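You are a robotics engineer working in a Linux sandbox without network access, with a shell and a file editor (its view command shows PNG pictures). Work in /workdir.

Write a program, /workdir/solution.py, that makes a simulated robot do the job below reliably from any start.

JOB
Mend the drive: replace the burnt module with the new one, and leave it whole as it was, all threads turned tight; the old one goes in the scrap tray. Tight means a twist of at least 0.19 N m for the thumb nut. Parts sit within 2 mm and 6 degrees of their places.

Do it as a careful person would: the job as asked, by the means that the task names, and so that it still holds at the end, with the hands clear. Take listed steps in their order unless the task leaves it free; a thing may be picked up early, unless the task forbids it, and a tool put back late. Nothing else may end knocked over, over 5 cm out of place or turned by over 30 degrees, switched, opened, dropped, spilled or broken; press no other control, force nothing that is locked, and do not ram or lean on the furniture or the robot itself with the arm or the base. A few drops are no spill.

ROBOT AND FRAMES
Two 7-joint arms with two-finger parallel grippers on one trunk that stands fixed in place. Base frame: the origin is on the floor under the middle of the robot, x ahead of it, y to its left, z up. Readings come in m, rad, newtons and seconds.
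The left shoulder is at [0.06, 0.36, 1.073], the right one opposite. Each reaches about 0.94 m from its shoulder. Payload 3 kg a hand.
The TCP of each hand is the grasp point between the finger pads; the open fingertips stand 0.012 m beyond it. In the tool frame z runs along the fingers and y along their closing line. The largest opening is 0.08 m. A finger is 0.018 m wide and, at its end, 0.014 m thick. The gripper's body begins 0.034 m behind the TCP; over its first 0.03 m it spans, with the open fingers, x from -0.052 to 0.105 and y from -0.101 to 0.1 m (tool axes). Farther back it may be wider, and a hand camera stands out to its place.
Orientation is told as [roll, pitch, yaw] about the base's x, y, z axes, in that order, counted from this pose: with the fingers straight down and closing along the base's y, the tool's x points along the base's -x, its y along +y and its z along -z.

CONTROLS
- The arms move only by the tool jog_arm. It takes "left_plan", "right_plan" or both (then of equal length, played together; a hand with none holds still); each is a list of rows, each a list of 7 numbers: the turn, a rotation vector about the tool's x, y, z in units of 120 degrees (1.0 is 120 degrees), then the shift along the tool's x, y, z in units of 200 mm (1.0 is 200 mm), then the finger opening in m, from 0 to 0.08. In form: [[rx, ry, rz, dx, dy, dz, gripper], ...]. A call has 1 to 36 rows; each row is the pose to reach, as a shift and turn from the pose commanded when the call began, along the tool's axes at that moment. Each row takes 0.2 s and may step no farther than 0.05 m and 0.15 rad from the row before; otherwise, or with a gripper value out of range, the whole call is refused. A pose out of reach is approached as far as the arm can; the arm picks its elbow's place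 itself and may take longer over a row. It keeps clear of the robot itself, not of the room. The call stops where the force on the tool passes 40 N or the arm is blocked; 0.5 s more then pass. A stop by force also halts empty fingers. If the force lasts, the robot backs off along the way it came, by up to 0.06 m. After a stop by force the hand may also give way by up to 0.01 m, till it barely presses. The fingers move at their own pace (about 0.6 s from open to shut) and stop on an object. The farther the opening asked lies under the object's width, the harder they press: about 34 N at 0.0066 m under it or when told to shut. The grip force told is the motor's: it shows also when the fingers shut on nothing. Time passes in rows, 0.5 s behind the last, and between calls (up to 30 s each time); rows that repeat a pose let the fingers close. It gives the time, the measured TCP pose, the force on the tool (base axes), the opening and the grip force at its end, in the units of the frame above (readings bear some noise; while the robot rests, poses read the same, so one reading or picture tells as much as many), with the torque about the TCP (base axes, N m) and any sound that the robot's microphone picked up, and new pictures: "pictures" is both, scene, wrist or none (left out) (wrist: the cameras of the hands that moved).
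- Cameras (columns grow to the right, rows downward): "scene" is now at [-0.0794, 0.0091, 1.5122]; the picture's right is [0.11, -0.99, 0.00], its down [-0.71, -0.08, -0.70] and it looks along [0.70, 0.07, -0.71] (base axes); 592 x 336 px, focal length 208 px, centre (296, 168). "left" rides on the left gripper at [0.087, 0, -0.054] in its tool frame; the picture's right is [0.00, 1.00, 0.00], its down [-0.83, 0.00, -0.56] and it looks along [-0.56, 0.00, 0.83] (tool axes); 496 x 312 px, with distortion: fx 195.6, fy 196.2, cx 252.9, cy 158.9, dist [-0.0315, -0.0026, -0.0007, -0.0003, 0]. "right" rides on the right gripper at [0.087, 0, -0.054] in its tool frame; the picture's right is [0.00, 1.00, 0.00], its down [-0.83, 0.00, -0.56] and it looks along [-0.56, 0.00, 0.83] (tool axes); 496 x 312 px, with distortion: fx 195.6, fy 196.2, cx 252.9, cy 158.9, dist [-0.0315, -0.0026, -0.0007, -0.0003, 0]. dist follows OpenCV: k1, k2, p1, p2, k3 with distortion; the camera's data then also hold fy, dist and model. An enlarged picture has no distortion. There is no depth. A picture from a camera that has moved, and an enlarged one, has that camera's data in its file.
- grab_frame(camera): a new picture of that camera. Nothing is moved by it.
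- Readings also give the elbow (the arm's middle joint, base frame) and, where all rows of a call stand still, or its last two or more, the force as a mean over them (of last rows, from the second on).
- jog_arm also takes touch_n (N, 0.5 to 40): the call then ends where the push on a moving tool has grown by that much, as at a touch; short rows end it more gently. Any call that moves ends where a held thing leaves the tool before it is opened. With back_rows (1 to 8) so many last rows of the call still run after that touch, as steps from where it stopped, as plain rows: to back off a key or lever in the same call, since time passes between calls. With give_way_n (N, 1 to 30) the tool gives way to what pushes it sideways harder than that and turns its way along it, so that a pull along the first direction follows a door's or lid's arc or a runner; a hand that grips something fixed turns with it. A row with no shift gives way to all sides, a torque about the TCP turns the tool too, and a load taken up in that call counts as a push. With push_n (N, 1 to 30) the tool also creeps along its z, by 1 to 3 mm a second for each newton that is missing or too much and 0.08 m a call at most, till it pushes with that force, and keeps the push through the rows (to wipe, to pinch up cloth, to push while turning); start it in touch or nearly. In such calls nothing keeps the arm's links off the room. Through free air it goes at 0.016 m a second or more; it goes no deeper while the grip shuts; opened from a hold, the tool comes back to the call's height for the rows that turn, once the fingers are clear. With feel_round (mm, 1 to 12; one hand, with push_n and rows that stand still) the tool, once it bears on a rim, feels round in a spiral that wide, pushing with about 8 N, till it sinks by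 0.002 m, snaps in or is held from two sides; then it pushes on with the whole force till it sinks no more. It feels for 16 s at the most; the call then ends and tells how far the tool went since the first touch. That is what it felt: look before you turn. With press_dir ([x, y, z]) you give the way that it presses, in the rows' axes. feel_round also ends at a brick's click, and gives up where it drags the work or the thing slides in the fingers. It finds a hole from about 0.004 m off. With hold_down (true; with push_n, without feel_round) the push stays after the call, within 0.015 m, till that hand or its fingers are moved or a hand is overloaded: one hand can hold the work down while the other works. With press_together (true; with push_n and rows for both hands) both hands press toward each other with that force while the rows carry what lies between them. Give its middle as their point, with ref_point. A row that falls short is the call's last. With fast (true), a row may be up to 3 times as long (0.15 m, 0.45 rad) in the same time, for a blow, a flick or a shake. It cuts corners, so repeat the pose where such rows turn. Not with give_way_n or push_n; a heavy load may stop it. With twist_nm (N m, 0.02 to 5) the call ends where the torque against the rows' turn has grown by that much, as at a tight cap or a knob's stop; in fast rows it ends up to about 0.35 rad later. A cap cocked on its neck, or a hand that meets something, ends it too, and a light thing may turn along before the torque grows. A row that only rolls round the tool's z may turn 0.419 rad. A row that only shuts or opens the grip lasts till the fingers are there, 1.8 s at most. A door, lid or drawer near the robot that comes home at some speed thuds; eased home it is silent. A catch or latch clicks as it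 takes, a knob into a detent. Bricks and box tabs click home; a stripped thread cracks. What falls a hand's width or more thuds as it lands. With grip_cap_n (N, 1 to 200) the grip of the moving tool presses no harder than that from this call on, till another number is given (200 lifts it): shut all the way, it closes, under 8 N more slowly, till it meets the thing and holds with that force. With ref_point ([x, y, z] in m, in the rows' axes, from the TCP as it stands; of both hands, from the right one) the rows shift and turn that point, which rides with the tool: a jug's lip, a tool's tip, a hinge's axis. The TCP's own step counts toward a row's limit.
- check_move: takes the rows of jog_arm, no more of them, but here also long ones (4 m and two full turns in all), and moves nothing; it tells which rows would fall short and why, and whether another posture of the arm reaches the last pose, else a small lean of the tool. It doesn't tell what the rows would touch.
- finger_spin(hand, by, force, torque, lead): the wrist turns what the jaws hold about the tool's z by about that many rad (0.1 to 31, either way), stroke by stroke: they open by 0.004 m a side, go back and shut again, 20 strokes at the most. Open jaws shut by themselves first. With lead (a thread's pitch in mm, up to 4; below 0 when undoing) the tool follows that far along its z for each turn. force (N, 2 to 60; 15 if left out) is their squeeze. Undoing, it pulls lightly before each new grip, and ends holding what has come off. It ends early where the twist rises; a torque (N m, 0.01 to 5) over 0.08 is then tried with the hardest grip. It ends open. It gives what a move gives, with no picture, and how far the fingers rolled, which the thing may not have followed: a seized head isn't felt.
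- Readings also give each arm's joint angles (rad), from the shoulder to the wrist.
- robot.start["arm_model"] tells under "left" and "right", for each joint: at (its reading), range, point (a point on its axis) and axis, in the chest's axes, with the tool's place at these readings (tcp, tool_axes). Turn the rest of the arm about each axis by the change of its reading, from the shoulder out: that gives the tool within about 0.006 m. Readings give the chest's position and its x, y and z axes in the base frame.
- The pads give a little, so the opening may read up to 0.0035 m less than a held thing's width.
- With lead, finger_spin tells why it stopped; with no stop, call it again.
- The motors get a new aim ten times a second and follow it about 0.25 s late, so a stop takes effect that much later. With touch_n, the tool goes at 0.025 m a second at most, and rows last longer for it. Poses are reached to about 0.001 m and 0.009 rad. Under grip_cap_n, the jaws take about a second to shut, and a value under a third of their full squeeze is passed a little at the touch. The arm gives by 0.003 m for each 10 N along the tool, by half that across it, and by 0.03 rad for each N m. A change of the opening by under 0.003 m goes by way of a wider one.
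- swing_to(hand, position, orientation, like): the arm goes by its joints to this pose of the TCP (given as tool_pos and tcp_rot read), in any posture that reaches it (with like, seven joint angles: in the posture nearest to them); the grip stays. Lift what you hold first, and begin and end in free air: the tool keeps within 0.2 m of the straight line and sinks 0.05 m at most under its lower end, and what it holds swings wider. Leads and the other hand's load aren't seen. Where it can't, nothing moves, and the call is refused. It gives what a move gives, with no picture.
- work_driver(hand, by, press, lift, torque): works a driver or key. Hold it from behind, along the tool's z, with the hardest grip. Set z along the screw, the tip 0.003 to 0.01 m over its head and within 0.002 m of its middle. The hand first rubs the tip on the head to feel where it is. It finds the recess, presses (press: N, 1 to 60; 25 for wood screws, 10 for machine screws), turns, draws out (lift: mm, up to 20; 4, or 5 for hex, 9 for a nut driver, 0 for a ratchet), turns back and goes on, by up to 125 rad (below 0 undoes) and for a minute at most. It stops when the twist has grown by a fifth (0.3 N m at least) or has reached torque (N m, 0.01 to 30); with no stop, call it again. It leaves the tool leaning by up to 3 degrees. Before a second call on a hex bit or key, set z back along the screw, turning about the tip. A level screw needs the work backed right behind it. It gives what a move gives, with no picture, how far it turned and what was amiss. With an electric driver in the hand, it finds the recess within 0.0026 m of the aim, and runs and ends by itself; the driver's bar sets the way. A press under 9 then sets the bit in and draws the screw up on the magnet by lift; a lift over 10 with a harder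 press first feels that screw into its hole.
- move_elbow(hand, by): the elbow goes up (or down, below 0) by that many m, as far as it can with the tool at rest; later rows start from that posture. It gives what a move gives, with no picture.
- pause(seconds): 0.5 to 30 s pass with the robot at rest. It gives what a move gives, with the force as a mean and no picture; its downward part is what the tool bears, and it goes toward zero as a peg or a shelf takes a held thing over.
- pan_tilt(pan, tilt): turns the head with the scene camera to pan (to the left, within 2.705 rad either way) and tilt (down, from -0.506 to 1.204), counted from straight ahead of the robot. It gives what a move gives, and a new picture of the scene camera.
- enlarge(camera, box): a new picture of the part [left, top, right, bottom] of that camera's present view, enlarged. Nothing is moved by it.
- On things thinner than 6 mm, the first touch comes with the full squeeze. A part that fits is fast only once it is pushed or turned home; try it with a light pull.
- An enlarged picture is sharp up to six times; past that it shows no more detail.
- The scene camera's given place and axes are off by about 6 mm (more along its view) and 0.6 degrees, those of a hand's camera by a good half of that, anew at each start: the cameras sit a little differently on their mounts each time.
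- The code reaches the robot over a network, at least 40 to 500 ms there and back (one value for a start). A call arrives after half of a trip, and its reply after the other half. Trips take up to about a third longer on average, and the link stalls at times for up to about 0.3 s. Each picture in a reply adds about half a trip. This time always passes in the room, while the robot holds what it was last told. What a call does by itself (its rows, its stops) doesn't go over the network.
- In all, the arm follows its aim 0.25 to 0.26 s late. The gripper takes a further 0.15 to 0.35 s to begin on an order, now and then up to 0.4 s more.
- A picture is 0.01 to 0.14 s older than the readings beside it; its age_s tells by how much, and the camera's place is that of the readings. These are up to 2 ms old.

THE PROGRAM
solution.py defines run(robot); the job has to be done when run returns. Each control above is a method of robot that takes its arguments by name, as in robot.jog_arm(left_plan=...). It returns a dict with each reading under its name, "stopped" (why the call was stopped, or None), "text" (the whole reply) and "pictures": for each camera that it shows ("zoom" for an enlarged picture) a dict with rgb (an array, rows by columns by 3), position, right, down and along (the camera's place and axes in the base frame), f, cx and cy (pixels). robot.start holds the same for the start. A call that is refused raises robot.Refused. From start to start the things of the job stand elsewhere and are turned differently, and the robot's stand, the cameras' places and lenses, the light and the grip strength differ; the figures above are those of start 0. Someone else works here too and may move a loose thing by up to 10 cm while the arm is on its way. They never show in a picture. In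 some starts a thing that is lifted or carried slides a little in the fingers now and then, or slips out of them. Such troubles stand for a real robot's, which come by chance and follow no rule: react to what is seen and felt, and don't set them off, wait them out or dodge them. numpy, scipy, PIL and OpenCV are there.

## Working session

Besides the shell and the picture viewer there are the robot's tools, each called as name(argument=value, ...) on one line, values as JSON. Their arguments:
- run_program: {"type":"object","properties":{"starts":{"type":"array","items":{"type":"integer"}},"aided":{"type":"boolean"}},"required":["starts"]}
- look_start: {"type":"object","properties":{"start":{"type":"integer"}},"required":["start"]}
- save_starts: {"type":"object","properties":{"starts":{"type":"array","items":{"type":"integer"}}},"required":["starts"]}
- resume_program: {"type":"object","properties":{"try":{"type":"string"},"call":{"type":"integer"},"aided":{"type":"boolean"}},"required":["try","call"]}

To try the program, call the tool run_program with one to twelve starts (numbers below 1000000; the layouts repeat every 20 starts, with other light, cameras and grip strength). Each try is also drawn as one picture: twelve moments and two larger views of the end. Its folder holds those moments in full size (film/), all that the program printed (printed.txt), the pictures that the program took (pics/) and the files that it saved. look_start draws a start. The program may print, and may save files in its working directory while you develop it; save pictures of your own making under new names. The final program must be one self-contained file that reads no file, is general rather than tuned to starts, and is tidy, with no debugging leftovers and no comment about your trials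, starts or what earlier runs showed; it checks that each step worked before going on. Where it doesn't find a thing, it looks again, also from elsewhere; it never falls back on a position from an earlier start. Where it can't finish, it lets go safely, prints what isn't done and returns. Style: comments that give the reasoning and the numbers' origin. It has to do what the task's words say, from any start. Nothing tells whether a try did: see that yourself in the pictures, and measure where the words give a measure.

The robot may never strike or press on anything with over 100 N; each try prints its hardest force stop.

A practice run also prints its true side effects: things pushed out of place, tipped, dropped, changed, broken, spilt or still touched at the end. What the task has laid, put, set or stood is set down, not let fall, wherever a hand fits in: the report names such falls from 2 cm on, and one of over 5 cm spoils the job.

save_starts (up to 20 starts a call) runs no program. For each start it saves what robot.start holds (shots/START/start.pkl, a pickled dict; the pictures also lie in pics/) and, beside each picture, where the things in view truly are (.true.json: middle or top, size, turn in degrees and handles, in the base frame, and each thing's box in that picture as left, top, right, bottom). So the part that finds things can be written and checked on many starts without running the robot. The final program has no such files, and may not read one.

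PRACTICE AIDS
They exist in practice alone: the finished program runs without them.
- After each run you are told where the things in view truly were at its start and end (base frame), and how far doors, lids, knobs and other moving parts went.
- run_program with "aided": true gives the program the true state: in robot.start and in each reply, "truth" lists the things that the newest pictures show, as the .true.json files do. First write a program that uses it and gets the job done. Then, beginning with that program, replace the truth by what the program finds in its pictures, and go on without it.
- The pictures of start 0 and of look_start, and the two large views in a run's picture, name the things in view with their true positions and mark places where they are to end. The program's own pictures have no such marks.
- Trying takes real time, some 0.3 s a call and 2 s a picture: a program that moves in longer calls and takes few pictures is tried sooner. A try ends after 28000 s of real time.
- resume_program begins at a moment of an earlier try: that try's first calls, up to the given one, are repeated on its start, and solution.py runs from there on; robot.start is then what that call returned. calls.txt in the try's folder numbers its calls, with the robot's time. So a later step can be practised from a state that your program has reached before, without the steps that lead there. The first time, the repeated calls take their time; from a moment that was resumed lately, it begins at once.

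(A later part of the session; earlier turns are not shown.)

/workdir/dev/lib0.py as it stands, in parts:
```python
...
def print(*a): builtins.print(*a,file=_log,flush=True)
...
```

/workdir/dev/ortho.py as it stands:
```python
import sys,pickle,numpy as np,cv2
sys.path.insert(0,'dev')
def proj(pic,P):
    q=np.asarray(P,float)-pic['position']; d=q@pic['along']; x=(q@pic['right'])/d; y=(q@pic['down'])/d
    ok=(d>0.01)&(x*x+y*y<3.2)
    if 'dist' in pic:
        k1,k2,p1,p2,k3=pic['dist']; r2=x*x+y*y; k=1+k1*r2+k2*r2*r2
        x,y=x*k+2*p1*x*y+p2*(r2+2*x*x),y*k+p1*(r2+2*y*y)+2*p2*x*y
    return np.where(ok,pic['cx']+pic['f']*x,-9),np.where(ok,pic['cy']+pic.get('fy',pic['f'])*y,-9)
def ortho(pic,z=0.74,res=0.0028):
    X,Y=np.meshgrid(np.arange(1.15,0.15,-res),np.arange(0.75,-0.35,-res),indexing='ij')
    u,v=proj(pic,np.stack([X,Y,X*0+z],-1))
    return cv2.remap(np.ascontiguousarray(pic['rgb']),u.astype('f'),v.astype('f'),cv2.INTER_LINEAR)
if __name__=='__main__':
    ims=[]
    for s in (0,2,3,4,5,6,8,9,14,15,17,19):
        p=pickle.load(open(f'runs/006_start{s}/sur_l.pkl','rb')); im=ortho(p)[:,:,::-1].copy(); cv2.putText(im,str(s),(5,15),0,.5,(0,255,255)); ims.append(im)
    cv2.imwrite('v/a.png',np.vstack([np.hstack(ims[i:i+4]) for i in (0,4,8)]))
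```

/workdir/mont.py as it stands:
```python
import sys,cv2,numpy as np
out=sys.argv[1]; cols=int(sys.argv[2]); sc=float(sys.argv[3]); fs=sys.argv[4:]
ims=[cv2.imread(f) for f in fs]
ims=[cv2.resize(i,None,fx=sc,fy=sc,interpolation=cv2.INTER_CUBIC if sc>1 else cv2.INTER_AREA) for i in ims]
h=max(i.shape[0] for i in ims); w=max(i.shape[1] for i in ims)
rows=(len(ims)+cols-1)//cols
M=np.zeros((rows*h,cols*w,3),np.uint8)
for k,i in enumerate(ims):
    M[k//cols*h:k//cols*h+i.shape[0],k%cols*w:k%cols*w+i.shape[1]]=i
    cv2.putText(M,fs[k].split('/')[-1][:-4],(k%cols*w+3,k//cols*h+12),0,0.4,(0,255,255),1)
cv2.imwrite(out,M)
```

View /workdir/v/a.png

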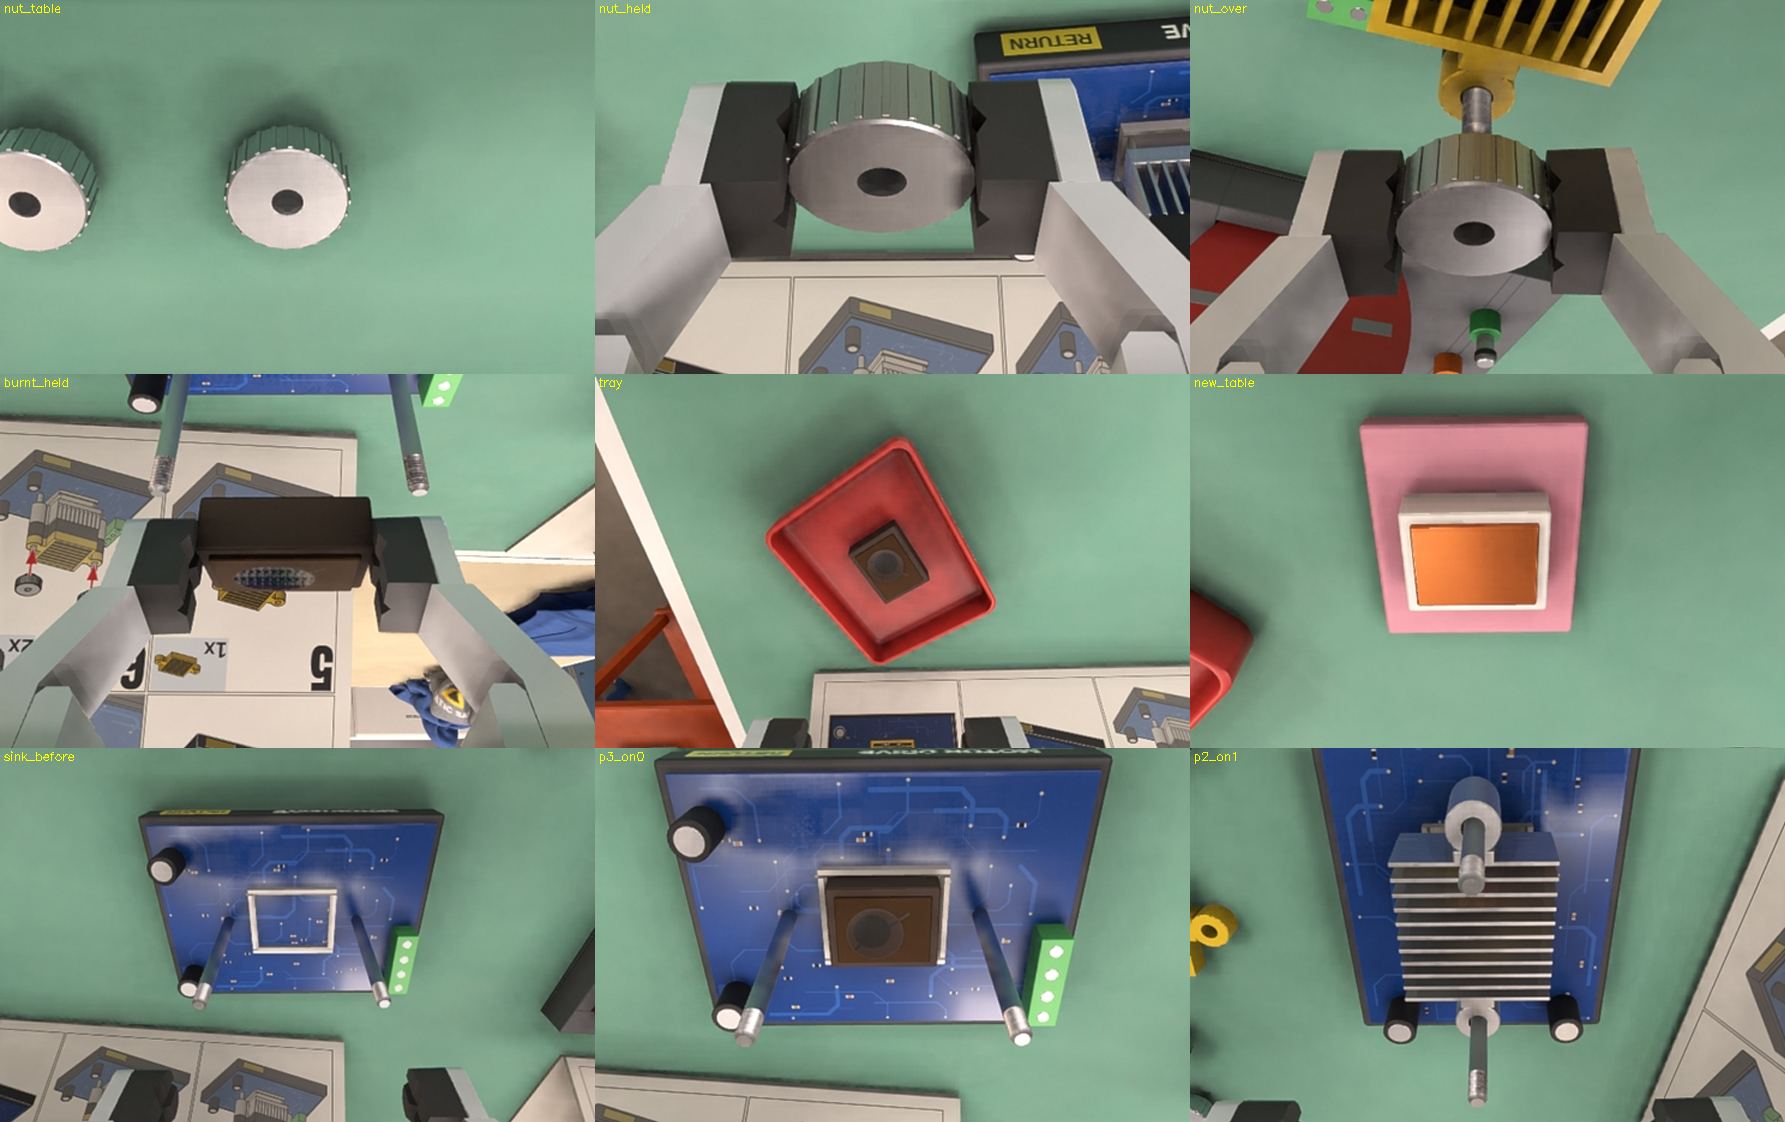

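```bash
cd /workdir; python - <<'E'
import pickle,numpy as np,glob
from scipy.spatial.transform import Rotation as Rot
for d in ('006_start2','006_start6','007_start3','018_start3'):
  print(d)
  for f in sorted(glob.glob(f'runs/{d}/*.pkl'))[:14]:
    p=pickle.load(open(f,'rb'))
    if not isinstance(p.get('extra'),dict) or 'R' not in p['extra']: continue
    R=p['extra']['R']; t=p['extra']['p']
    print('  ',f.split('/')[-1],np.round(R.T@(np.array(p['position'])-t)*1e3,1),np.round(R.T@p['along'],3),np.round(R.T@p['right'],3))
E
ls runs/018_start3/pics | head; cat runs/018_start3/pics/$(ls runs/018_start3/pics | grep json | head -1); head -c 1500 runs/018_start3/calls.txt
```

```text
006_start2
   cal0.pkl [ 85.9  -0.4 -51.1] [-0.562  0.     0.827] [-0.001  1.    -0.001]
   cal1.pkl [ 85.6  -0.6 -51.5] [-0.563  0.001  0.827] [0.002 1.    0.001]
   cal2.pkl [ 85.    0.1 -51.4] [-0.562  0.002  0.827] [ 0.001  1.    -0.002]
006_start6
   cal0.pkl [ 88.5   0.4 -51.6] [-0.564  0.001  0.826] [-0.     1.    -0.001]
   cal1.pkl [ 88.6  -0.4 -51.8] [-0.563  0.002  0.827] [0.004 1.    0.   ]
   cal2.pkl [ 88.3  -0.5 -52.4] [-0.563  0.     0.826] [0.001 1.    0.001]
007_start3
   n0_1.pkl [ 86.5   0.7 -53.2] [-0.563  0.001  0.827] [ 0.001  1.    -0.001]
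   n0_3.pkl [ 86.5  -0.1 -53.4] [-0.564  0.002  0.826] [ 0.003  1.    -0.   ]
   n0_5.pkl [ 86.3  -0.3 -53.1] [-0.563  0.002  0.827] [ 0.002  1.    -0.001]
   n0_held.pkl [ 86.7   0.4 -53.6] [-0.562  0.001  0.828] [ 0.001  1.    -0.   ]
   n0_table.pkl [ 86.5  -0.3 -53.5] [-0.563  0.     0.827] [0.001 1.    0.001]
   n1_1.pkl [ 86.1  -0.3 -53.4] [-0.562  0.004  0.827] [ 0.004  1.    -0.002]
   n1_3.pkl [ 86.5  -0.1 -53.4] [-0.563  0.002  0.827] [ 0.003  1.    -0.001]
   n1_5.pkl [ 86.6   0.  -53.8] [-0.562  0.002  0.827] [ 0.002  1.    -0.001]
   n1_held.pkl [ 86.8   0.3 -53.4] [-0.562  0.     0.827] [ 0.  1. -0.]
   n1_table.pkl [ 86.5  -0.1 -53.9] [-0.563 -0.     0.826] [0.    1.    0.001]
   p0_grip.pkl [ 86.3  -0.1 -53.4] [-0.563  0.001  0.826] [ 0.     1.    -0.001]
   p0_held.pkl [ 86.5   0.1 -53.5] [-0.562  0.001  0.827] [ 0.     1.    -0.001]
   p0_on0.pkl [ 86.6  -0.1 -53.4] [-0.562 -0.     0.827] [0.001 1.    0.001]
   p0_on1.pkl [ 86.6  -0.2 -53.6] [-0.562  0.001  0.827] [0.002 1.    0.   ]
018_start3
   fan_before.pkl [ 86.7  -0.4 -53. ] [-0.562 -0.     0.827] [0.001 1.    0.001]
   fan_held.pkl [ 86.3   0.1 -53.5] [-0.562 -0.     0.827] [0.001 1.    0.001]
   fan_over.pkl [ 86.4  -0.  -53.7] [-0.562  0.002  0.827] [ 0.002  1.    -0.001]
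   guard_before.pkl [ 86.6  -0.2 -53.3] [-0.562 -0.     0.827] [0. 1. 0.]
   guard_held.pkl [ 86.8   0.  -53.1] [-0.562 -0.001  0.827] [0.001 1.    0.002]
   guard_over.pkl [ 86.5   0.  -53.9] [-0.562  0.     0.827] [0.001 1.    0.001]
   new_held.pkl [ 86.7  -0.2 -53. ] [-0.564  0.     0.826] [0.002 1.    0.001]
   new_over.pkl [ 86.8   0.1 -54. ] [-0.561 -0.001  0.828] [0.    1.    0.002]
   nut_before.pkl [ 86.5  -0.3 -53.5] [-0.562  0.     0.827] [0.001 1.    0.   ]
   nut_held.pkl [ 86.6   0.  -53.6] [-0.561  0.     0.828] [0.001 1.    0.   ]
   nut_over.pkl [ 87.   -0.  -53.2] [-0.563  0.001  0.827] [ 0.     1.    -0.001]
   nut_table.pkl [ 86.6  -0.2 -53.3] [-0.563 -0.001  0.827] [0.    1.    0.001]
   nut_touch.pkl [ 87.1  -0.1 -53.4] [-0.563  0.001  0.827] [ 0.     1.    -0.001]
   nut_turn0.pkl [ 86.7  -0.3 -53.4] [-0.561  0.     0.828] [-0.  1.  0.]
208_zoom.json
208_zoom.png
210_zoom.json
210_zoom.png
217_zoom.json
217_zoom.png
223_zoom.json
223_zoom.png
236_zoom.json
236_zoom.png
{"position": [0.3469, -0.0505, 0.8954], "right": [-0.5029, 0.8643, 0.0], "down": [0.5424, 0.3155, 0.7786], "along": [0.6731, 0.3916, -0.6275], "f": 472.2, "cx": 243.5, "cy": -62.5, "age_s": 0.035}1 2.4 s jog_arm
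2 4.9 s jog_arm
3 6.0 s pause
4 6.0 s grab_frame
5 7.2 s pause
6 7.2 s grab_frame
7 8.3 s pause
8 8.4 s grab_frame
9 10.2 s jog_arm
10 11.5 s jog_arm
11 15.1 s jog_arm
12 18.8 s jog_arm
13 22.6 s jog_arm
14 26.6 s jog_arm
15 26.6 s enlarge
16 30.6 s jog_arm
17 34.4 s jog_arm
18 37.9 s jog_arm
19 41.5 s jog_arm
20 41.5 s enlarge
21 45.1 s jog_arm
22 48.9 s jog_arm
23 52.7 s jog_arm
24 56.4 s jog_arm
25 56.4 s enlarge
26 60.0 s jog_arm
27 61.2 s jog_arm
28 65.1 s jog_arm
29 68.9 s jog_arm
30 70.0 s jog_arm
31 71.2 s jog_arm
32 71.3 s enlarge
33 75.0 s jog_arm
34 76.2 s jog_arm
35 77.8 s jog_arm
36 78.9 s jog_arm
37 79.9 s jog_arm
38 79.9 s enlarge
39 81.0 s jog_arm
40 82.7 s jog_arm
41 84.7 s jog_arm
42 86.0 s jog_arm
43 89.6 s jog_arm
44 93.8 s jog_arm
45 97.6 s jog_arm
46 101.4 s jog_arm
47 101.4 s enlarge
48 105.0 s jog_arm
49 108.8 s jog_arm
50 112.7 s jog_arm
51 116.6 s jog_arm
52 116.6 s enlarge
53 120.4 s jog_arm
54 124.2 s jog_arm
55 128.0 s jog_arm
56 131.8 s jog_arm
57 131.9 s enlarge
58 135.5 s jog_arm
59 136.6 s jog_arm
60 140.8 s jog_arm
61 144.6 s jog_arm
62 145.8 s jog_arm
63 146.9 s jog_arm
64 147.0 s enlarge
65 150.8 s jog_arm
66 152.0 s jog_arm
67 153.5 s jog_arm
68 154.7 s jog_arm
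69 155.6 s jog_arm
70 155.7 s enlarge
71 156.7 s jog_arm
72 158.6 s jog_arm
73 158.6 s enlarge
74 162.0 s jog_arm
75 162.1 s enlarge
76 163.5 s jog_arm
77 165.2 s jog_arm
78 165.2 s enlarge
79 166.8 s jog_arm
80 166.9 s enlarge
81 169.9 s jog_arm
82 171.0 s jog_arm
8
```

```bash
cd /workdir; python dev/ortho.py; python - <<'E'
import pickle,numpy as np,cv2,sys
sys.path.insert(0,'dev')
from ortho import proj
def hsv(c):
    h=cv2.cvtColor(np.float32(c).reshape(1,1,3)/255,cv2.COLOR_RGB2HSV)[0,0]; return '%3d/%2d/%2d'%(h[0],h[1]*99,h[2]*99)
for s in (0,2,3,4,5,6,8,9,14,15,17,19):
    p=pickle.load(open(f'runs/006_start{s}/sur_l.pkl','rb')); im=p['rgb']
    H=cv2.cvtColor(im.astype('f')/255,cv2.COLOR_RGB2HSV)
    m=(H[...,0]>90)&(H[...,0]<185)&(H[...,1]>0.12); mat=np.median(im[m],0)
    g=np.array([115,170,140])/mat
    st=pickle.load(open(f'runs/006_start{s}/start.pkl','rb'))
    T=st['truth'] if 'truth' in st else st['extra']
    T={t['name']:t for t in T}
    def at(P):
        u,v=proj(p,np.array(P)); 
        if not(1<u<494 and 1<v<310): return '    -    '
        return hsv(np.minimum(np.median(im[int(v):int(v)+2,int(u):int(u)+2].reshape(-1,3),0)*g,400))
    d=T['motor drive']; a=np.radians(d['yaw']); ex=np.array([np.cos(a),np.sin(a),0]); ey=np.array([-np.sin(a),np.cos(a),0]); c=np.array([*d['centre'][:2],0.76])
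    n=T.get('new module'); b=np.radians(n['yaw']); nx=np.array([-np.sin(b),np.cos(b),0])
    print(s,mat,hsv(mat),'frac %.2f'%m.mean(),'pcb',at(c+ey*0.04),'tray',at(T['scrap tray']['top']),'cu',at(np.array(n['centre'])+[0,0,.007]),'pink',at(np.array(n['centre'])+nx*0.028-[0,0,.007]),at(np.array(n['centre'])-nx*0.028-[0,0,.007]))
E
```

```text
Traceback (most recent call last):
  File "<stdin>", line 20, in <module>
KeyError: 'top'
```

View /workdir/v/a.png

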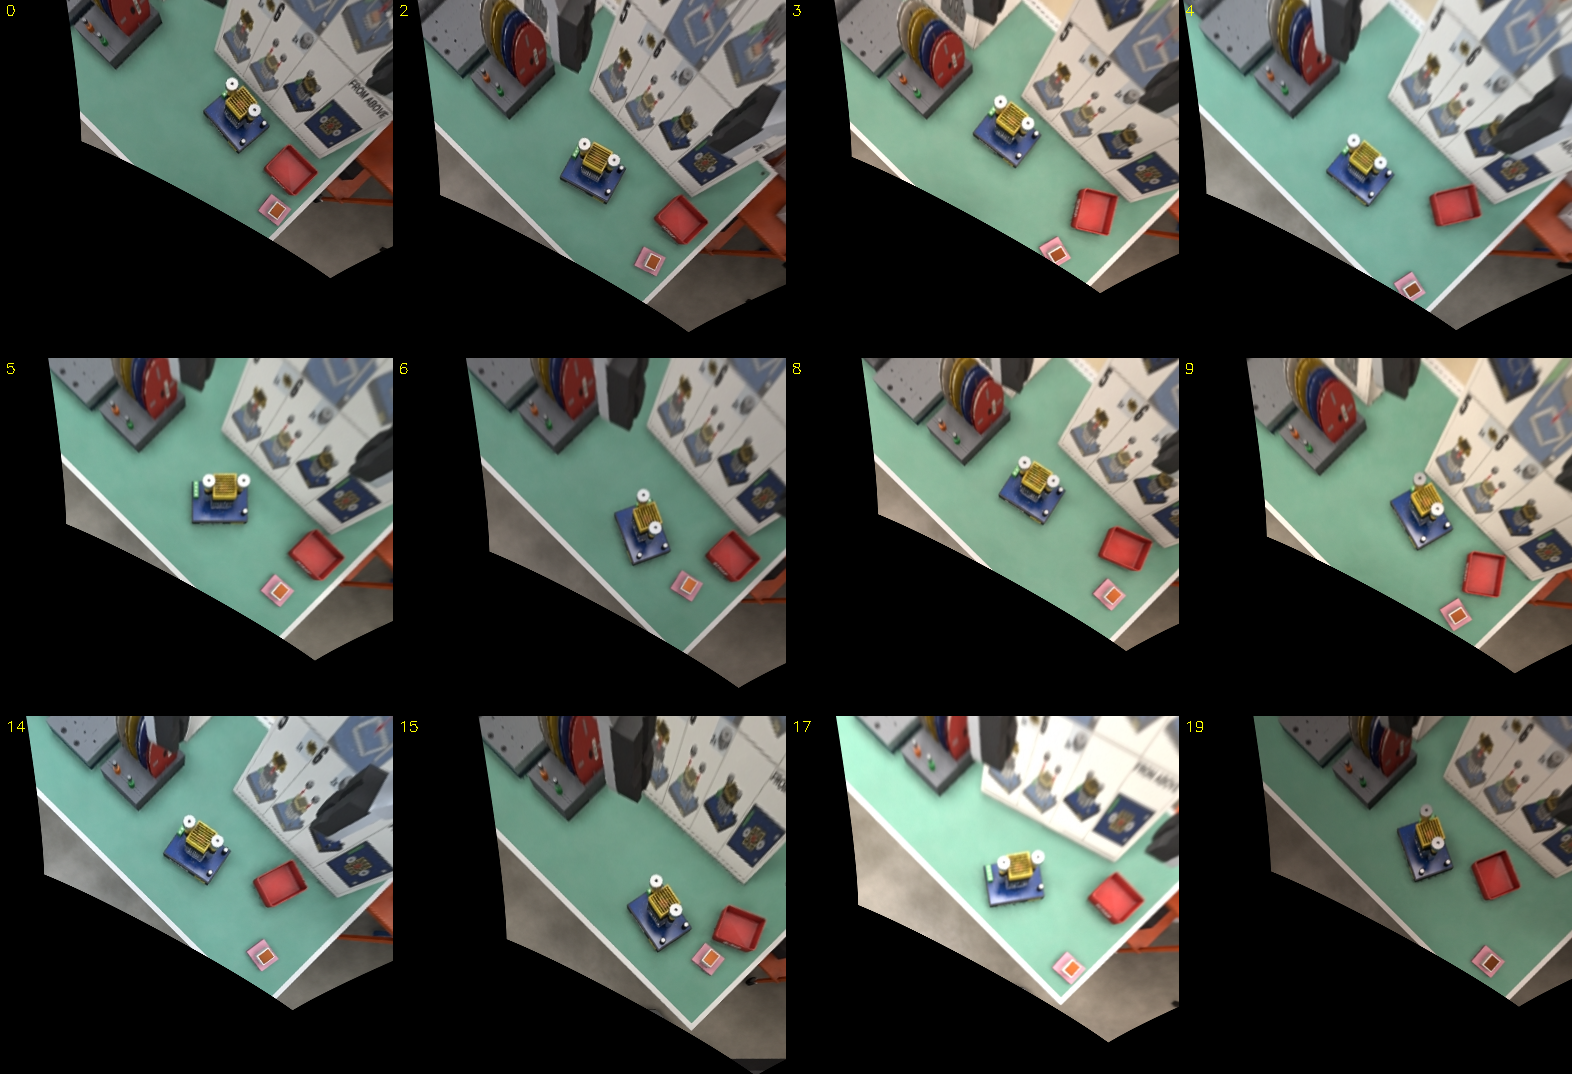

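```bash
cd /workdir; python - <<'E'
import pickle,numpy as np,cv2,sys
sys.path.insert(0,'dev')
from ortho import proj
def hsv(c):
    h=cv2.cvtColor(np.float32(c).reshape(1,1,3)/255,cv2.COLOR_RGB2HSV)[0,0]; return '%3d/%2d/%2d'%(h[0],h[1]*99,h[2]*99)
for s in (0,2,3,4,5,6,8,9,14,15,17,19):
    p=pickle.load(open(f'runs/006_start{s}/sur_l.pkl','rb')); im=p['rgb']
    H=cv2.cvtColor(im.astype('f')/255,cv2.COLOR_RGB2HSV)
    m=(H[...,0]>90)&(H[...,0]<185)&(H[...,1]>0.12); mat=np.median(im[m],0)
    g=np.array([115,170,140])/mat
    st=pickle.load(open(f'runs/006_start{s}/start.pkl','rb'))
    TT=st['truth'] if 'truth' in st else st['extra']
    T={t['name']:t for t in TT if 'centre' in t}; tray=[t for t in TT if t['name']=='scrap tray' and 'top' in t][0]
    def at(P):
        u,v=proj(p,np.array(P)); 
        if not(1<u<494 and 1<v<310): return '    -    '
        return hsv(np.minimum(np.median(im[int(v):int(v)+2,int(u):int(u)+2].reshape(-1,3),0)*g,400))
    d=T['motor drive']; a=np.radians(d['yaw']); ex=np.array([np.cos(a),np.sin(a),0]); ey=np.array([-np.sin(a),np.cos(a),0]); c=np.array([*d['centre'][:2],0.76])
    n=T.get('new module'); b=np.radians(n['yaw']); nx=np.array([-np.sin(b),np.cos(b),0])
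    print(s,mat,hsv(mat),'frac %.2f'%m.mean(),'pcb',at(c+ey*0.04),'tray',at(tray['top']),'cu',at(np.array(n['centre'])+[0,0,.007]),'pink',at(np.array(n['centre'])+nx*0.028-[0,0,.007]),at(np.array(n['centre'])-nx*0.028-[0,0,.007]))
print([t for t in TT if t['name'] not in('mini reel',)])
E
python mont.py v/a.png 4 0.75 shots/{0,1,7,10,11,12,13,16,17,18,19,5}/pics/000_scene.png
```

```text
0 [ 97. 138. 121.] 155/29/53 frac 0.35 pcb  47/56/53 tray   3/62/80 cu  22/73/68 pink 352/28/85 353/28/78
2 [ 95. 134. 117.] 153/28/52 frac 0.35 pcb  42/60/58 tray   3/62/78 cu  21/73/65 pink 351/30/74 141/24/57
3 [136. 177. 149.] 139/22/68 frac 0.40 pcb  47/65/53 tray   5/61/76 cu  23/73/54 pink 354/23/81 358/19/75
4 [124. 176. 159.] 160/29/68 frac 0.36 pcb  55/71/43 tray   3/63/70 cu  23/74/48 pink 353/24/77 356/23/72
5 [116. 168. 148.] 156/30/65 frac 0.37 pcb  47/59/56 tray   4/62/75 cu  23/72/78 pink 354/26/82   1/24/77
6 [ 96. 135. 118.] 153/28/52 frac 0.30 pcb  58/15/83 tray   4/62/76 cu  23/70/86 pink 352/26/81 352/27/80
8 [134. 175. 147.] 139/23/67 frac 0.40 pcb  49/71/45 tray   5/66/70 cu  25/72/72 pink 353/23/74   1/19/74
9 [127. 169. 140.] 138/24/65 frac 0.37 pcb 144/ 7/96 tray   4/61/77 cu  23/72/65 pink 354/24/82 355/24/71
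14 [118. 173. 159.] 164/31/67 frac 0.38 pcb  53/59/52 tray   4/62/75 cu  23/72/67 pink 355/25/74  17/15/66
15 [106. 149. 128.] 150/28/57 frac 0.26 pcb 106/ 5/108 tray   4/59/81 cu  24/71/85 pink 353/27/82 354/27/82
17 [170. 228. 198.] 148/25/88 frac 0.24 pcb  65/23/57 tray   4/61/66 cu  26/70/66 pink 345/10/66   1/11/66
19 [ 88. 117.  96.] 136/24/45 frac 0.38 pcb 138/ 3/85 tray   3/66/84 cu  22/74/54 pink 349/28/99 359/20/93
[{'name': 'motor drive', 'centre': [0.774, 0.066, 0.787], 'size': [0.15, 0.11, 0.094], 'yaw': -161.0, 'tilt': 0, 'foot_top_z': [0.74, 0.833]}, {'name': 'new module', 'centre': [0.467, -0.109, 0.755], 'size': [0.04, 0.032, 0.014], 'yaw': -41.0, 'tilt': 0, 'foot_top_z': [0.748, 0.762]}, {'name': 'drive heat sink', 'centre': [0.774, 0.065, 0.786], 'size': [0.088, 0.05, 0.024], 'yaw': -161.0, 'tilt': 0, 'foot_top_z': [0.774, 0.798]}, {'name': 'drive fan', 'centre': [0.774, 0.065, 0.805], 'size': [0.088, 0.05, 0.015], 'yaw': -161.0, 'tilt': 0, 'foot_top_z': [0.798, 0.813]}, {'name': 'finger guard', 'centre': [0.774, 0.066, 0.818], 'size': [0.088, 0.05, 0.01], 'yaw': -161.0, 'tilt': 0, 'foot_top_z': [0.813, 0.823]}, {'name': 'thumb nut', 'centre': [0.808, 0.077, 0.83], 'size': [0.026, 0.026, 0.015], 'yaw': -161.0, 'tilt': 0, 'foot_top_z': [0.823, 0.838]}, {'name': 'thumb nut', 'centre': [0.74, 0.054, 0.83], 'size': [0.026, 0.026, 0.015], 'yaw': -161.0, 'tilt': 0, 'foot_top_z': [0.823, 0.838]}, {'name': 'scrap tray', 'top': [0.701, -0.124, 0.744], 'size': [0.1, 0.08], 'yaw': 22.0}, {'name': 'spares plate', 'centre': [0.467, -0.109, 0.744], 'size': [0.07, 0.06, 0.008], 'yaw': -131.0, 'tilt': 0, 'foot_top_z': [0.74, 0.748]}, {'name': 'scrap tray', 'centre': [0.701, -0.124, 0.752], 'size': [0.11, 0.09, 0.025], 'yaw': 22.0, 'tilt': 0, 'foot_top_z': [0.74, 0.765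]}]
```

View /workdir/v/a.png

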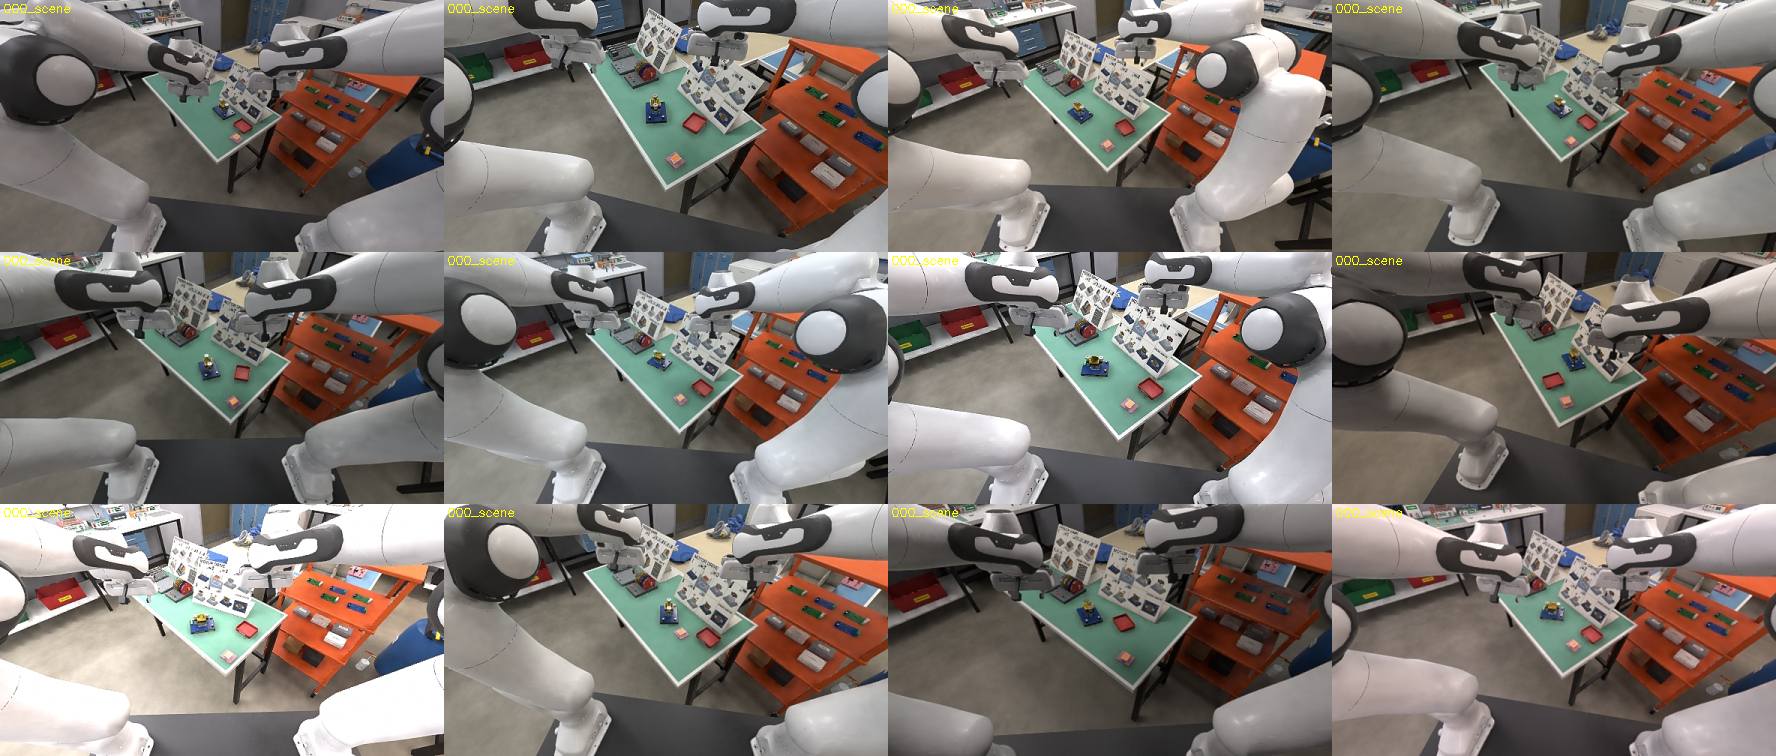

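```bash
mkdir -p /workdir/src; cd /workdir; cat > src/a_geom.py <<'E'
import cv2
import numpy as np
from scipy.spatial.transform import Rotation

MM = 0.001
UP = np.array([0.0, 0.0, 1.0])
BENCH = 0.740  # height of the mat, where the fingertips touch it


# ---------------------------------------------------------------- frames (4 x 4 matrices)

def frame(position=(0, 0, 0), axes=None):
    pose = np.eye(4)
    pose[:3, 3] = position
    if axes is not None:
        pose[:3, :3] = axes
    return pose


def turn(rotvec):
    return frame(axes=Rotation.from_rotvec(rotvec).as_matrix())


def standing(x, y, z, yaw):
    return frame((x, y, z)) @ turn(UP * yaw)


def moved(pose, by):
    """The pose shifted along the base's axes."""
    return frame(by) @ pose


def carry(pose, points):
    return np.asarray(points) @ pose[:3, :3].T + pose[:3, 3]


def inv(pose):
    return frame(-pose[:3, :3].T @ pose[:3, 3], pose[:3, :3].T)


def rotvec_of(pose):
    return Rotation.from_matrix(pose[:3, :3]).as_rotvec()


def yaw_of(pose):
    return np.arctan2(pose[1, 0], pose[0, 0])


def tilt_of(pose):
    return np.arccos(np.clip(pose[2, 2], -1, 1))


def wrap(angle, period=2 * np.pi):
    return (angle + period / 2) % period - period / 2


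def length(vectors):
    return np.linalg.norm(vectors, axis=-1)


def grid(xs, ys, zs):
    return np.stack(np.meshgrid(xs, ys, zs, indexing="ij"), -1).reshape(-1, 3)


def spread(reach, step):
    """Even steps from -reach to reach, with zero among them."""
    count = int(round(reach / step))
    return np.arange(-count, count + 1) * step


E
cat > src/b_shapes.py <<'E'
# ---------------------------------------------------------------- the things' shapes

class Shape:
    """A rigid thing as blocks and posts, with the edges and colours that a camera sees on it.

    It is described in mm from the middle of its foot, and kept in m.
    """

    def __init__(self, step=1.5):
        self.step = step
        self.solids = np.zeros((0, 7))  # middle, half size, 1 for a post
        self.points = np.zeros((0, 3))
        self.tangents = np.zeros((0, 3))
        self.spots = []

    def edge(self, points, tangents):
        self.points = np.vstack([self.points, points * MM])
        self.tangents = np.vstack([self.tangents, np.broadcast_to(tangents, points.shape)])

    def line(self, start, end):
        start, run = np.array(start, float), np.subtract(end, start)
        count = int(length(run) / self.step)
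        if count > 1:  # the corners are left out, as they are rounded
            self.edge(start + np.outer(np.arange(1, count) / count, run), run / length(run))

    def rect(self, x, y, z, dx, dy):
        for side in (-0.5, 0.5):
            self.line((x - dx / 2, y + side * dy, z), (x + dx / 2, y + side * dy, z))
            self.line((x + side * dx, y - dy / 2, z), (x + side * dx, y + dy / 2, z))

    def ring(self, x, y, z, diameter):
        angle = np.linspace(0, 2 * np.pi, max(12, int(np.pi * diameter / self.step)), False)
        out = np.stack([np.cos(angle), np.sin(angle), 0 * angle], 1)
        self.edge((x, y, z) + out * diameter / 2, np.cross(UP, out))

    def solid(self, x, y, low, high, dx, dy, is_post=0):
        row = np.array([x, y, (low + high) / 2, dx / 2, dy / 2, (high - low) / 2]) * MM
        self.solids = np.vstack([self.solids, [*row, is_post]])

    def block(self, x, y, low, high, dx, dy):
        self.solid(x, y, low, high, dx, dy)
        self.rect(x, y, low, dx, dy)
        self.rect(x, y, high, dx, dy)
        for cx, cy, _ in grid([x - dx / 2, x + dx / 2], [y - dy / 2, y + dy / 2], [0]):
            self.line((cx, cy, low), (cx, cy, high))

    def post(self, x, y, low, high, diameter):
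        self.solid(x, y, low, high, diameter, diameter, 1)
        self.ring(x, y, low, diameter)
        self.ring(x, y, high, diameter)

    def spot(self, colour, xs, ys, z):
        self.spots.append((colour, grid(xs, ys, [z]) * MM))

    def outline(self, pose, eye):
        """Edge points and their directions in the base frame, with the posts' sides seen from eye."""
        points, tangents = [self.points], [self.tangents]
        local_eye = carry(inv(pose), eye)
        for x, y, z, radius, _, half, _ in self.solids[self.solids[:, 6] > 0]:
            towards = local_eye[:2] - (x, y)
            aside = np.arccos(min(1.0, radius / length(towards)))
            heights = z + spread(half, self.step * MM)[1:-1]
            for angle in np.arctan2(towards[1], towards[0]) + np.array([-aside, aside]):
                points.append(grid([x + radius * np.cos(angle)], [y + radius * np.sin(angle)], heights))
                tangents.append(np.tile(UP, (len(heights), 1)))
        return carry(pose, np.vstack(points)), np.vstack(tangents) @ pose[:3, :3].T

    def crosses(self, pose, starts, ends, grow=-0.3 * MM):
        """Which of the straight stretches pass through the thing, grown by that much."""
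        start = carry(inv(pose), starts)[:, None]
        run = carry(inv(pose), ends)[..., None, :] - start
        run = np.where(np.abs(run) < 1e-9, 1e-9, run)
        start = start - self.solids[:, :3]
        half = np.maximum(self.solids[:, 3:6] + grow, 1e-5)
        first, second = (-half - start) / run, (half - start) / run
        enter, leave = np.minimum(first, second).max(-1), np.maximum(first, second).min(-1)
        square = (run[..., :2] ** 2).sum(-1)
        middle = -(start[..., :2] * run[..., :2]).sum(-1) / square
        chord = middle ** 2 - ((start[..., :2] ** 2).sum(-1) - half[:, 0] ** 2) / square
        chord = np.where(self.solids[:, 6] > 0, np.sign(chord) * np.sqrt(np.abs(chord)), np.inf)
        enter, leave = np.maximum(enter, middle - chord), np.minimum(leave, middle + chord)
        return (np.minimum(leave, 1) > np.maximum(enter, 0)).any(1)


D = dict(bx=150, by=110, bz=18, px=144, py=104, pz=20, capx=62, capy=40, capd=14, capz=36, capw=10,
         tx=-63, ty=25, tdx=12, tdy=40, tz=32, dotp=9, dotd=5, sox=45, soy=37, six=41, siy=33, soz=24,
         stud=6, studz=93.5, mx=40, my=32, mz=12.5, mpx=34, mpy=26, mpz=14, lug=16, hole=7, neck=12,
         sx=50, sy=50, fin=4.9, fint=1.2, fx=50, fo=47, hub=19, hubz=15, gx=50, gi=44, bar=6, barw=2, gz=10,
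         nut=25, nutz=15, nuth=6, nutlow=0, sz=24, fz=15, trx=110, try_=90, trz=25, trw=3)


def drive_shape(d=D):
    shape = Shape(2.5)
    shape.block(0, 0, 0, d['bz'], d['bx'], d['by'])
    shape.solid(0, 0, d['bz'], d['pz'], d['px'], d['py'])
    shape.rect(0, 0, d['pz'], d['px'], d['py'])
    shape.step = 1.5
    for side in (-1, 1):
        shape.post(d['capx'], d['capy'] * side, 20, d['capz'], d['capd'])
        shape.ring(d['capx'], d['capy'] * side, d['capz'], d['capw'])
        shape.post(36 * side, 0, 20, d['studz'], d['stud'])
        wall = (d['sox'] - d['six']) / 2
        shape.solid(side * (d['sox'] - wall) / 2, 0, 20, d['soz'], wall, d['soy'])
        shape.solid(0, side * (d['soy'] - wall) / 2, 20, d['soz'], d['sox'], wall)
    for z in (20, d['soz']):
        shape.rect(0, 0, z, d['sox'], d['soy'])
        shape.rect(0, 0, z, d['six'], d['siy'])
    shape.block(d['tx'], d['ty'], 20, d['tz'], d['tdx'], d['tdy'])
    for place in (-1.5, -0.5, 0.5, 1.5):
        shape.ring(d['tx'], d['ty'] + place * d['dotp'], d['tz'], d['dotd'])
    return shape


def module_shape(d=D):
    shape = Shape()
    shape.block(0, 0, 0, d['mz'], d['mx'], d['my'])
    shape.solid(0, 0, d['mz'], d['mpz'], d['mpx'], d['mpy'])
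    shape.rect(0, 0, d['mpz'], d['mpx'], d['mpy'])
    return shape


def layer_shape(height, size, d=D):
    shape = Shape()
    shape.block(0, 0, 0, height, size, size)
    for side in (-1, 1):
        shape.post(36 * side, 0, 0, height, d['lug'])
        shape.ring(36 * side, 0, height, d['hole'])
        shape.solid(27.5 * side, 0, 0, height, 8, d['neck'])
    return shape


def sink_shape(d=D):
    shape = layer_shape(d['sz'], d['sx'], d)
    shape.step = 4
    for fin in range(-4, 5):
        for side in (-0.5, 0.5):
            x = fin * d['fin'] + side * d['fint']
            shape.line((x, -25, d['sz']), (x, 25, d['sz']))
    return shape


def fan_shape(d=D):
    shape = layer_shape(d['fz'], d['fx'], d)
    shape.ring(0, 0, d['fz'], d['fo'])
    shape.ring(0, 0, d['hubz'], d['hub'])
    return shape


def guard_shape(d=D):
    shape = layer_shape(d['gz'], d['gx'], d)
    shape.rect(0, 0, d['gz'], d['gi'], d['gi'])
    shape.step = 4
    for bar in range(-3, 4):
        for side in (-0.5, 0.5):
            y = bar * d['bar'] + side * d['barw']
            shape.line((-22, y, d['gz']), (22, y, d['gz']))
    return shape


def nut_shape(d=D):
    shape = Shape()
    shape.post(0, 0, d['nutlow'], d['nutz'], d['nut'])
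    shape.ring(0, 0, d['nutz'], d['nuth'])
    return shape


def tray_shape(d=D):
    shape = Shape(3)
    shape.rect(0, 0, d['trz'], d['trx'], d['try_'])
    shape.rect(0, 0, 0, d['trx'], d['try_'])
    shape.solid(0, 0, 0, 4, 110, 90)
    for side in (-1, 1):
        shape.solid(53 * side, 0, 0, 25, 4, 90)
        shape.solid(0, 43 * side, 0, 25, 110, 4)
    return shape


def fingers_shape(gap):
    """The fingers and their links in the tool's frame, as they hide things from the camera."""
    shape = Shape()
    for side in (-1, 1):
        shape.solid(0, side * (gap / MM / 2 + 7.5), -10, 12.5, 20, 15)
        shape.solid(0, side * (gap / MM / 2 + 17), -36, -8, 24, 22)
    return shape


E
cat > src/c_eye.py <<'E'
# ---------------------------------------------------------------- seeing

class View:
    """One picture with its camera; mount is the true camera's pose in the told camera's frame."""

    def __init__(self, picture, mount, balance=1.0):
        axes = np.column_stack([picture["right"], picture["down"], picture["along"]])
        self.told = frame(picture["position"], Rotation.from_matrix(axes).as_matrix())
        self.mount = mount
        self.focal = np.array([picture["f"], picture.get("fy", picture["f"])])
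        self.centre = np.array([picture["cx"], picture["cy"]]) + PIXOFF
        self.dist = picture.get("dist", np.zeros(5))
        self.rgb = np.float32(picture["rgb"] * balance / 255)
        self.size = np.array(self.rgb.shape[1::-1])
        self.others = []  # (shape, pose) of what may stand in the way
        # The structure tensor tells how strong an edge of any given direction is. The root
        # lifts the faint edges on the black parts.
        smooth = cv2.GaussianBlur(np.sqrt(self.rgb / self.rgb.mean() + 0.02), (0, 0), 0.7)
        gx, gy = (cv2.Scharr(smooth, cv2.CV_32F, *way) / 32 for way in ((1, 0), (0, 1)))
        self.tensor = np.dstack([(gx * gx - gy * gy).sum(2), (2 * gx * gy).sum(2)])

    @property
    def camera(self):
        return self.told @ self.mount

    def project(self, points):
        local = carry(inv(self.camera), points)
        depth = np.maximum(local[..., 2], 0.01)
        x, y = local[..., 0] / depth, local[..., 1] / depth
        k1, k2, p1, p2, _ = self.dist
        r2 = np.minimum(x * x + y * y, 3.5)  # the lens's formula folds back beyond the picture
        radial = 1 + k1 * r2 + k2 * r2 * r2
        bent = np.stack([x * radial + 2 * p1 * x * y + p2 * (r2 + 2 * x * x),
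                         y * radial + 2 * p2 * x * y + p1 * (r2 + 2 * y * y)], -1)
        return self.centre + self.focal * bent

    def inside(self, pixels, margin=3):
        return ((pixels > margin) & (pixels < self.size - 1 - margin)).all(-1)

    def scale(self, points):
        """Pixels per m at these points."""
        return self.focal[0] / np.maximum(carry(inv(self.camera), points)[..., 2], 0.01)

    def shows(self, points, bodies=()):
        seen = self.inside(self.project(points))
        for shape, pose in [*bodies, *self.others]:
            seen[seen] = ~shape.crosses(pose, points[seen], self.camera[:3, 3])
        return seen

    def edges(self, bodies):
        """The points of the bodies' edges that the picture should show, and their directions."""
        parts = [shape.outline(pose, self.camera[:3, 3]) for shape, pose in bodies]
        points, tangents = (np.vstack(part) for part in zip(*parts))
        seen = self.shows(points, bodies)
        return points[seen], tangents[seen]

    def normals(self, points, tangents):
        along = self.project(points + tangents * 1e-4) - self.project(points)
        return along[:, ::-1] * (1, -1) / (length(along)[:, None] + 1e-12)

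    def nearest_edges(self, points, normals, slack):
        """For each point: pixels along its normal to the likeliest edge, and how well it fits (0 to 1)."""
        sigma = np.maximum(slack * self.scale(points), 0.7)[:, None]
        steps = spread(min(2.5 * sigma.max() + 1, 40), 0.5)
        across = sample(self.tensor, self.project(points)[:, None] + steps[:, None] * normals[:, None])
        nx, ny = normals.T[..., None]
        energy = np.maximum(across[..., 0] * (nx * nx - ny * ny) + across[..., 1] * 2 * nx * ny, 0)
        before, here, after = energy[:, :-4], energy[:, 2:-2], energy[:, 4:]
        peak = (here > energy[:, 1:-3]) & (here >= energy[:, 3:-1])
        offset = steps[2:-2] + np.clip((after - before) / (2 * (2 * here - before - after) + 1e-12), -0.5, 0.5)
        fit = peak * here / (here + FAINT_EDGE ** 2) * np.exp(-0.5 * (offset / sigma) ** 2)
        best = np.arange(len(points)), fit.argmax(1)
        return offset[best], fit[best]


PIXOFF = 0.0
FAINT_EDGE = 0.03


def sample(image, pixels):
    """The image's values at a table (rows x columns x 2) of pixel places; 0 outside."""
    return cv2.remap(image, np.float32(pixels), None, cv2.INTER_LINEAR)


def twist_rows(points, pulls, about):
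    """How a small turn and shift in the frame about moves the points along the pulls."""
    return np.hstack([np.cross(points - about[:3, 3], pulls) @ about[:3, :3], pulls @ about[:3, :3]])


def nudge(pose, step):
    return pose @ frame(step[3:]) @ turn(step[:3])


def refine(views, parts, pose, freedom, slacks=(1.5, 1.0, 0.6, 0.4, 0.3), mount_freedom=None, axes=None):
    """Slide the parts, (shape, place in pose) each, onto the pictures' edges by Gauss-Newton steps.

    freedom holds the expected error of pose: three turns and three shifts, in the given axes
    (else the base's). With mount_freedom the camera's mount is fitted too. Returns the pose and the
    share of the edges that the pictures bear out.
    """
    about = frame(pose[:3, 3], None if axes is None else axes[:3, :3])
    place = inv(about) @ pose
    prior = np.concatenate([freedom, np.zeros(6) if mount_freedom is None else mount_freedom]) + 1e-9
    total, score = np.zeros(12), 0.0
    for slack in slacks:
        bodies = [(shape, about @ place @ where) for shape, where in parts]
        edges = [view.edges(bodies) for view in views]
        edges = [(carry(inv(about), points), tangents @ about[:3, :3]) for points, tangents in edges]
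        for _ in range(3):
            rows, offsets, fits = [], [], []
            for view, (points, tangents) in zip(views, edges):
                if len(points) < 10:
                    continue
                points = carry(about, points)
                normals = view.normals(points, tangents @ about[:3, :3].T)
                offset, fit = view.nearest_edges(points, normals, slack * MM)
                pixels = view.project(points)
                pulls = np.stack([((view.project(points + axis * 1e-5) - pixels) * normals).sum(1) / 1e-5
                                  for axis in np.eye(3)], 1)
                scale = view.scale(points)
                rows.append(np.hstack([twist_rows(points, pulls, about),
                                       -twist_rows(points, pulls, view.camera)]) / scale[:, None])
                offsets.append(offset / scale)
                fits.append(fit)
            if not rows:
                return pose, 0.0
            rows, offsets, fits = np.vstack(rows) * prior, np.concatenate(offsets), np.concatenate(fits)
            weighted = rows.T * fits / (1.5 * slack * MM) ** 2
            step = np.linalg.solve(weighted @ rows + np.eye(12), weighted @ offsets - total)
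            total += step
            about = nudge(about, (step * prior)[:6])
            if mount_freedom is not None:
                mount = nudge(views[0].mount, (step * prior)[6:])
                for view in views:
                    view.mount = mount
            score = fits.mean()
    return about @ place, score


E
cat > dev/vt.py <<'E'
import pickle,numpy as np,cv2,glob,time,sys
exec(''.join(open(f).read() for f in sorted(glob.glob('/workdir/src/[abc]_*.py'))))
def load(f): return pickle.load(open(f,'rb'))
def tpose(T,name,i=0):
    t=[t for t in T if t['name']==name and 'centre' in t][i]
    return standing(t['centre'][0],t['centre'][1],t['foot_top_z'][0],np.radians(t['yaw']))
def draw(view,bodies,sc=2):
    im=cv2.resize(np.uint8(np.clip(view.rgb*255,0,255))[:,:,::-1],None,fx=sc,fy=sc,interpolation=cv2.INTER_CUBIC)
    P,T=view.edges(bodies)
    if len(P)<2: return im
    o,f=view.nearest_edges(P,view.normals(P,T),0.3*MM)
    for (u,v),w in zip((view.project(P)+0.5)*sc-0.5,f):
        cv2.circle(im,(int(u*16),int(v*16)),14,(0,255,0) if w>0.4 else (255,0,255),-1,cv2.LINE_AA,4)
    return im
def sheet(ims,cols,out='/workdir/v/a.png'):
    ims=list(ims)+[ims[0]*0]*(-len(ims)%cols)
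    cv2.imwrite(out,np.vstack([np.hstack(ims[i:i+cols]) for i in range(0,len(ims),cols)]))
def whole(d=D):
    return [(drive_shape(d),frame()),(module_shape(d),frame((0,0,.020))),(sink_shape(d),frame((0,0,.034))),(fan_shape(d),frame((0,0,.058))),(guard_shape(d),frame((0,0,.073))),(nut_shape(d),frame((.036,0,.083))),(nut_shape(d),frame((-.036,0,.083)))]
E
cat > dev/t1.py <<'E'
exec(open('/workdir/dev/vt.py').read())
ims=[]
for s in (3,):
    pics=[load(f'runs/006_start{s}/cal{i}.pkl') for i in range(3)]
    views=[View(p,frame()) for p in pics]
    P=tpose(pics[0]['extra']['truth'],'motor drive'); parts=whole()
    t=time.time()
    Q,sc=refine(views,parts,P,[0,0,.02,.002,.002,0],(4,3,2,1.5,1,.6,.4,.3),[.006]*3+[.004]*3)
    print(s,time.time()-t,sc,(Q-P)[:3,3]*1e3,np.degrees(yaw_of(Q)-yaw_of(P)),views[0].mount[:3,3]*1e3,np.degrees(rotvec_of(views[0].mount)))
    ims+=[draw(v,[(a,Q@b) for a,b in parts]) for v in views]
    p=load('runs/007_start3/p3_on0.pkl'); v=View(p,views[0].mount); P=tpose(p['extra']['truth'],'motor drive')
    Q,sc=refine([v],parts[:2],P,[0,0,.02,.002,.002,0]); ims.append(draw(v,[(a,Q@b) for a,b in parts[:2]]))
sheet(ims,2)
E
python dev/t1.py
```

```text
3 0.6088564395904541 0.5534333961975536 [-1.85364511e-01 -1.48363123e-01 -1.11022302e-13] 1.006526121463314 [ 1.63806247  1.98207949 -0.8124257 ] [0.76185102 0.28326541 0.2094473 ]
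```

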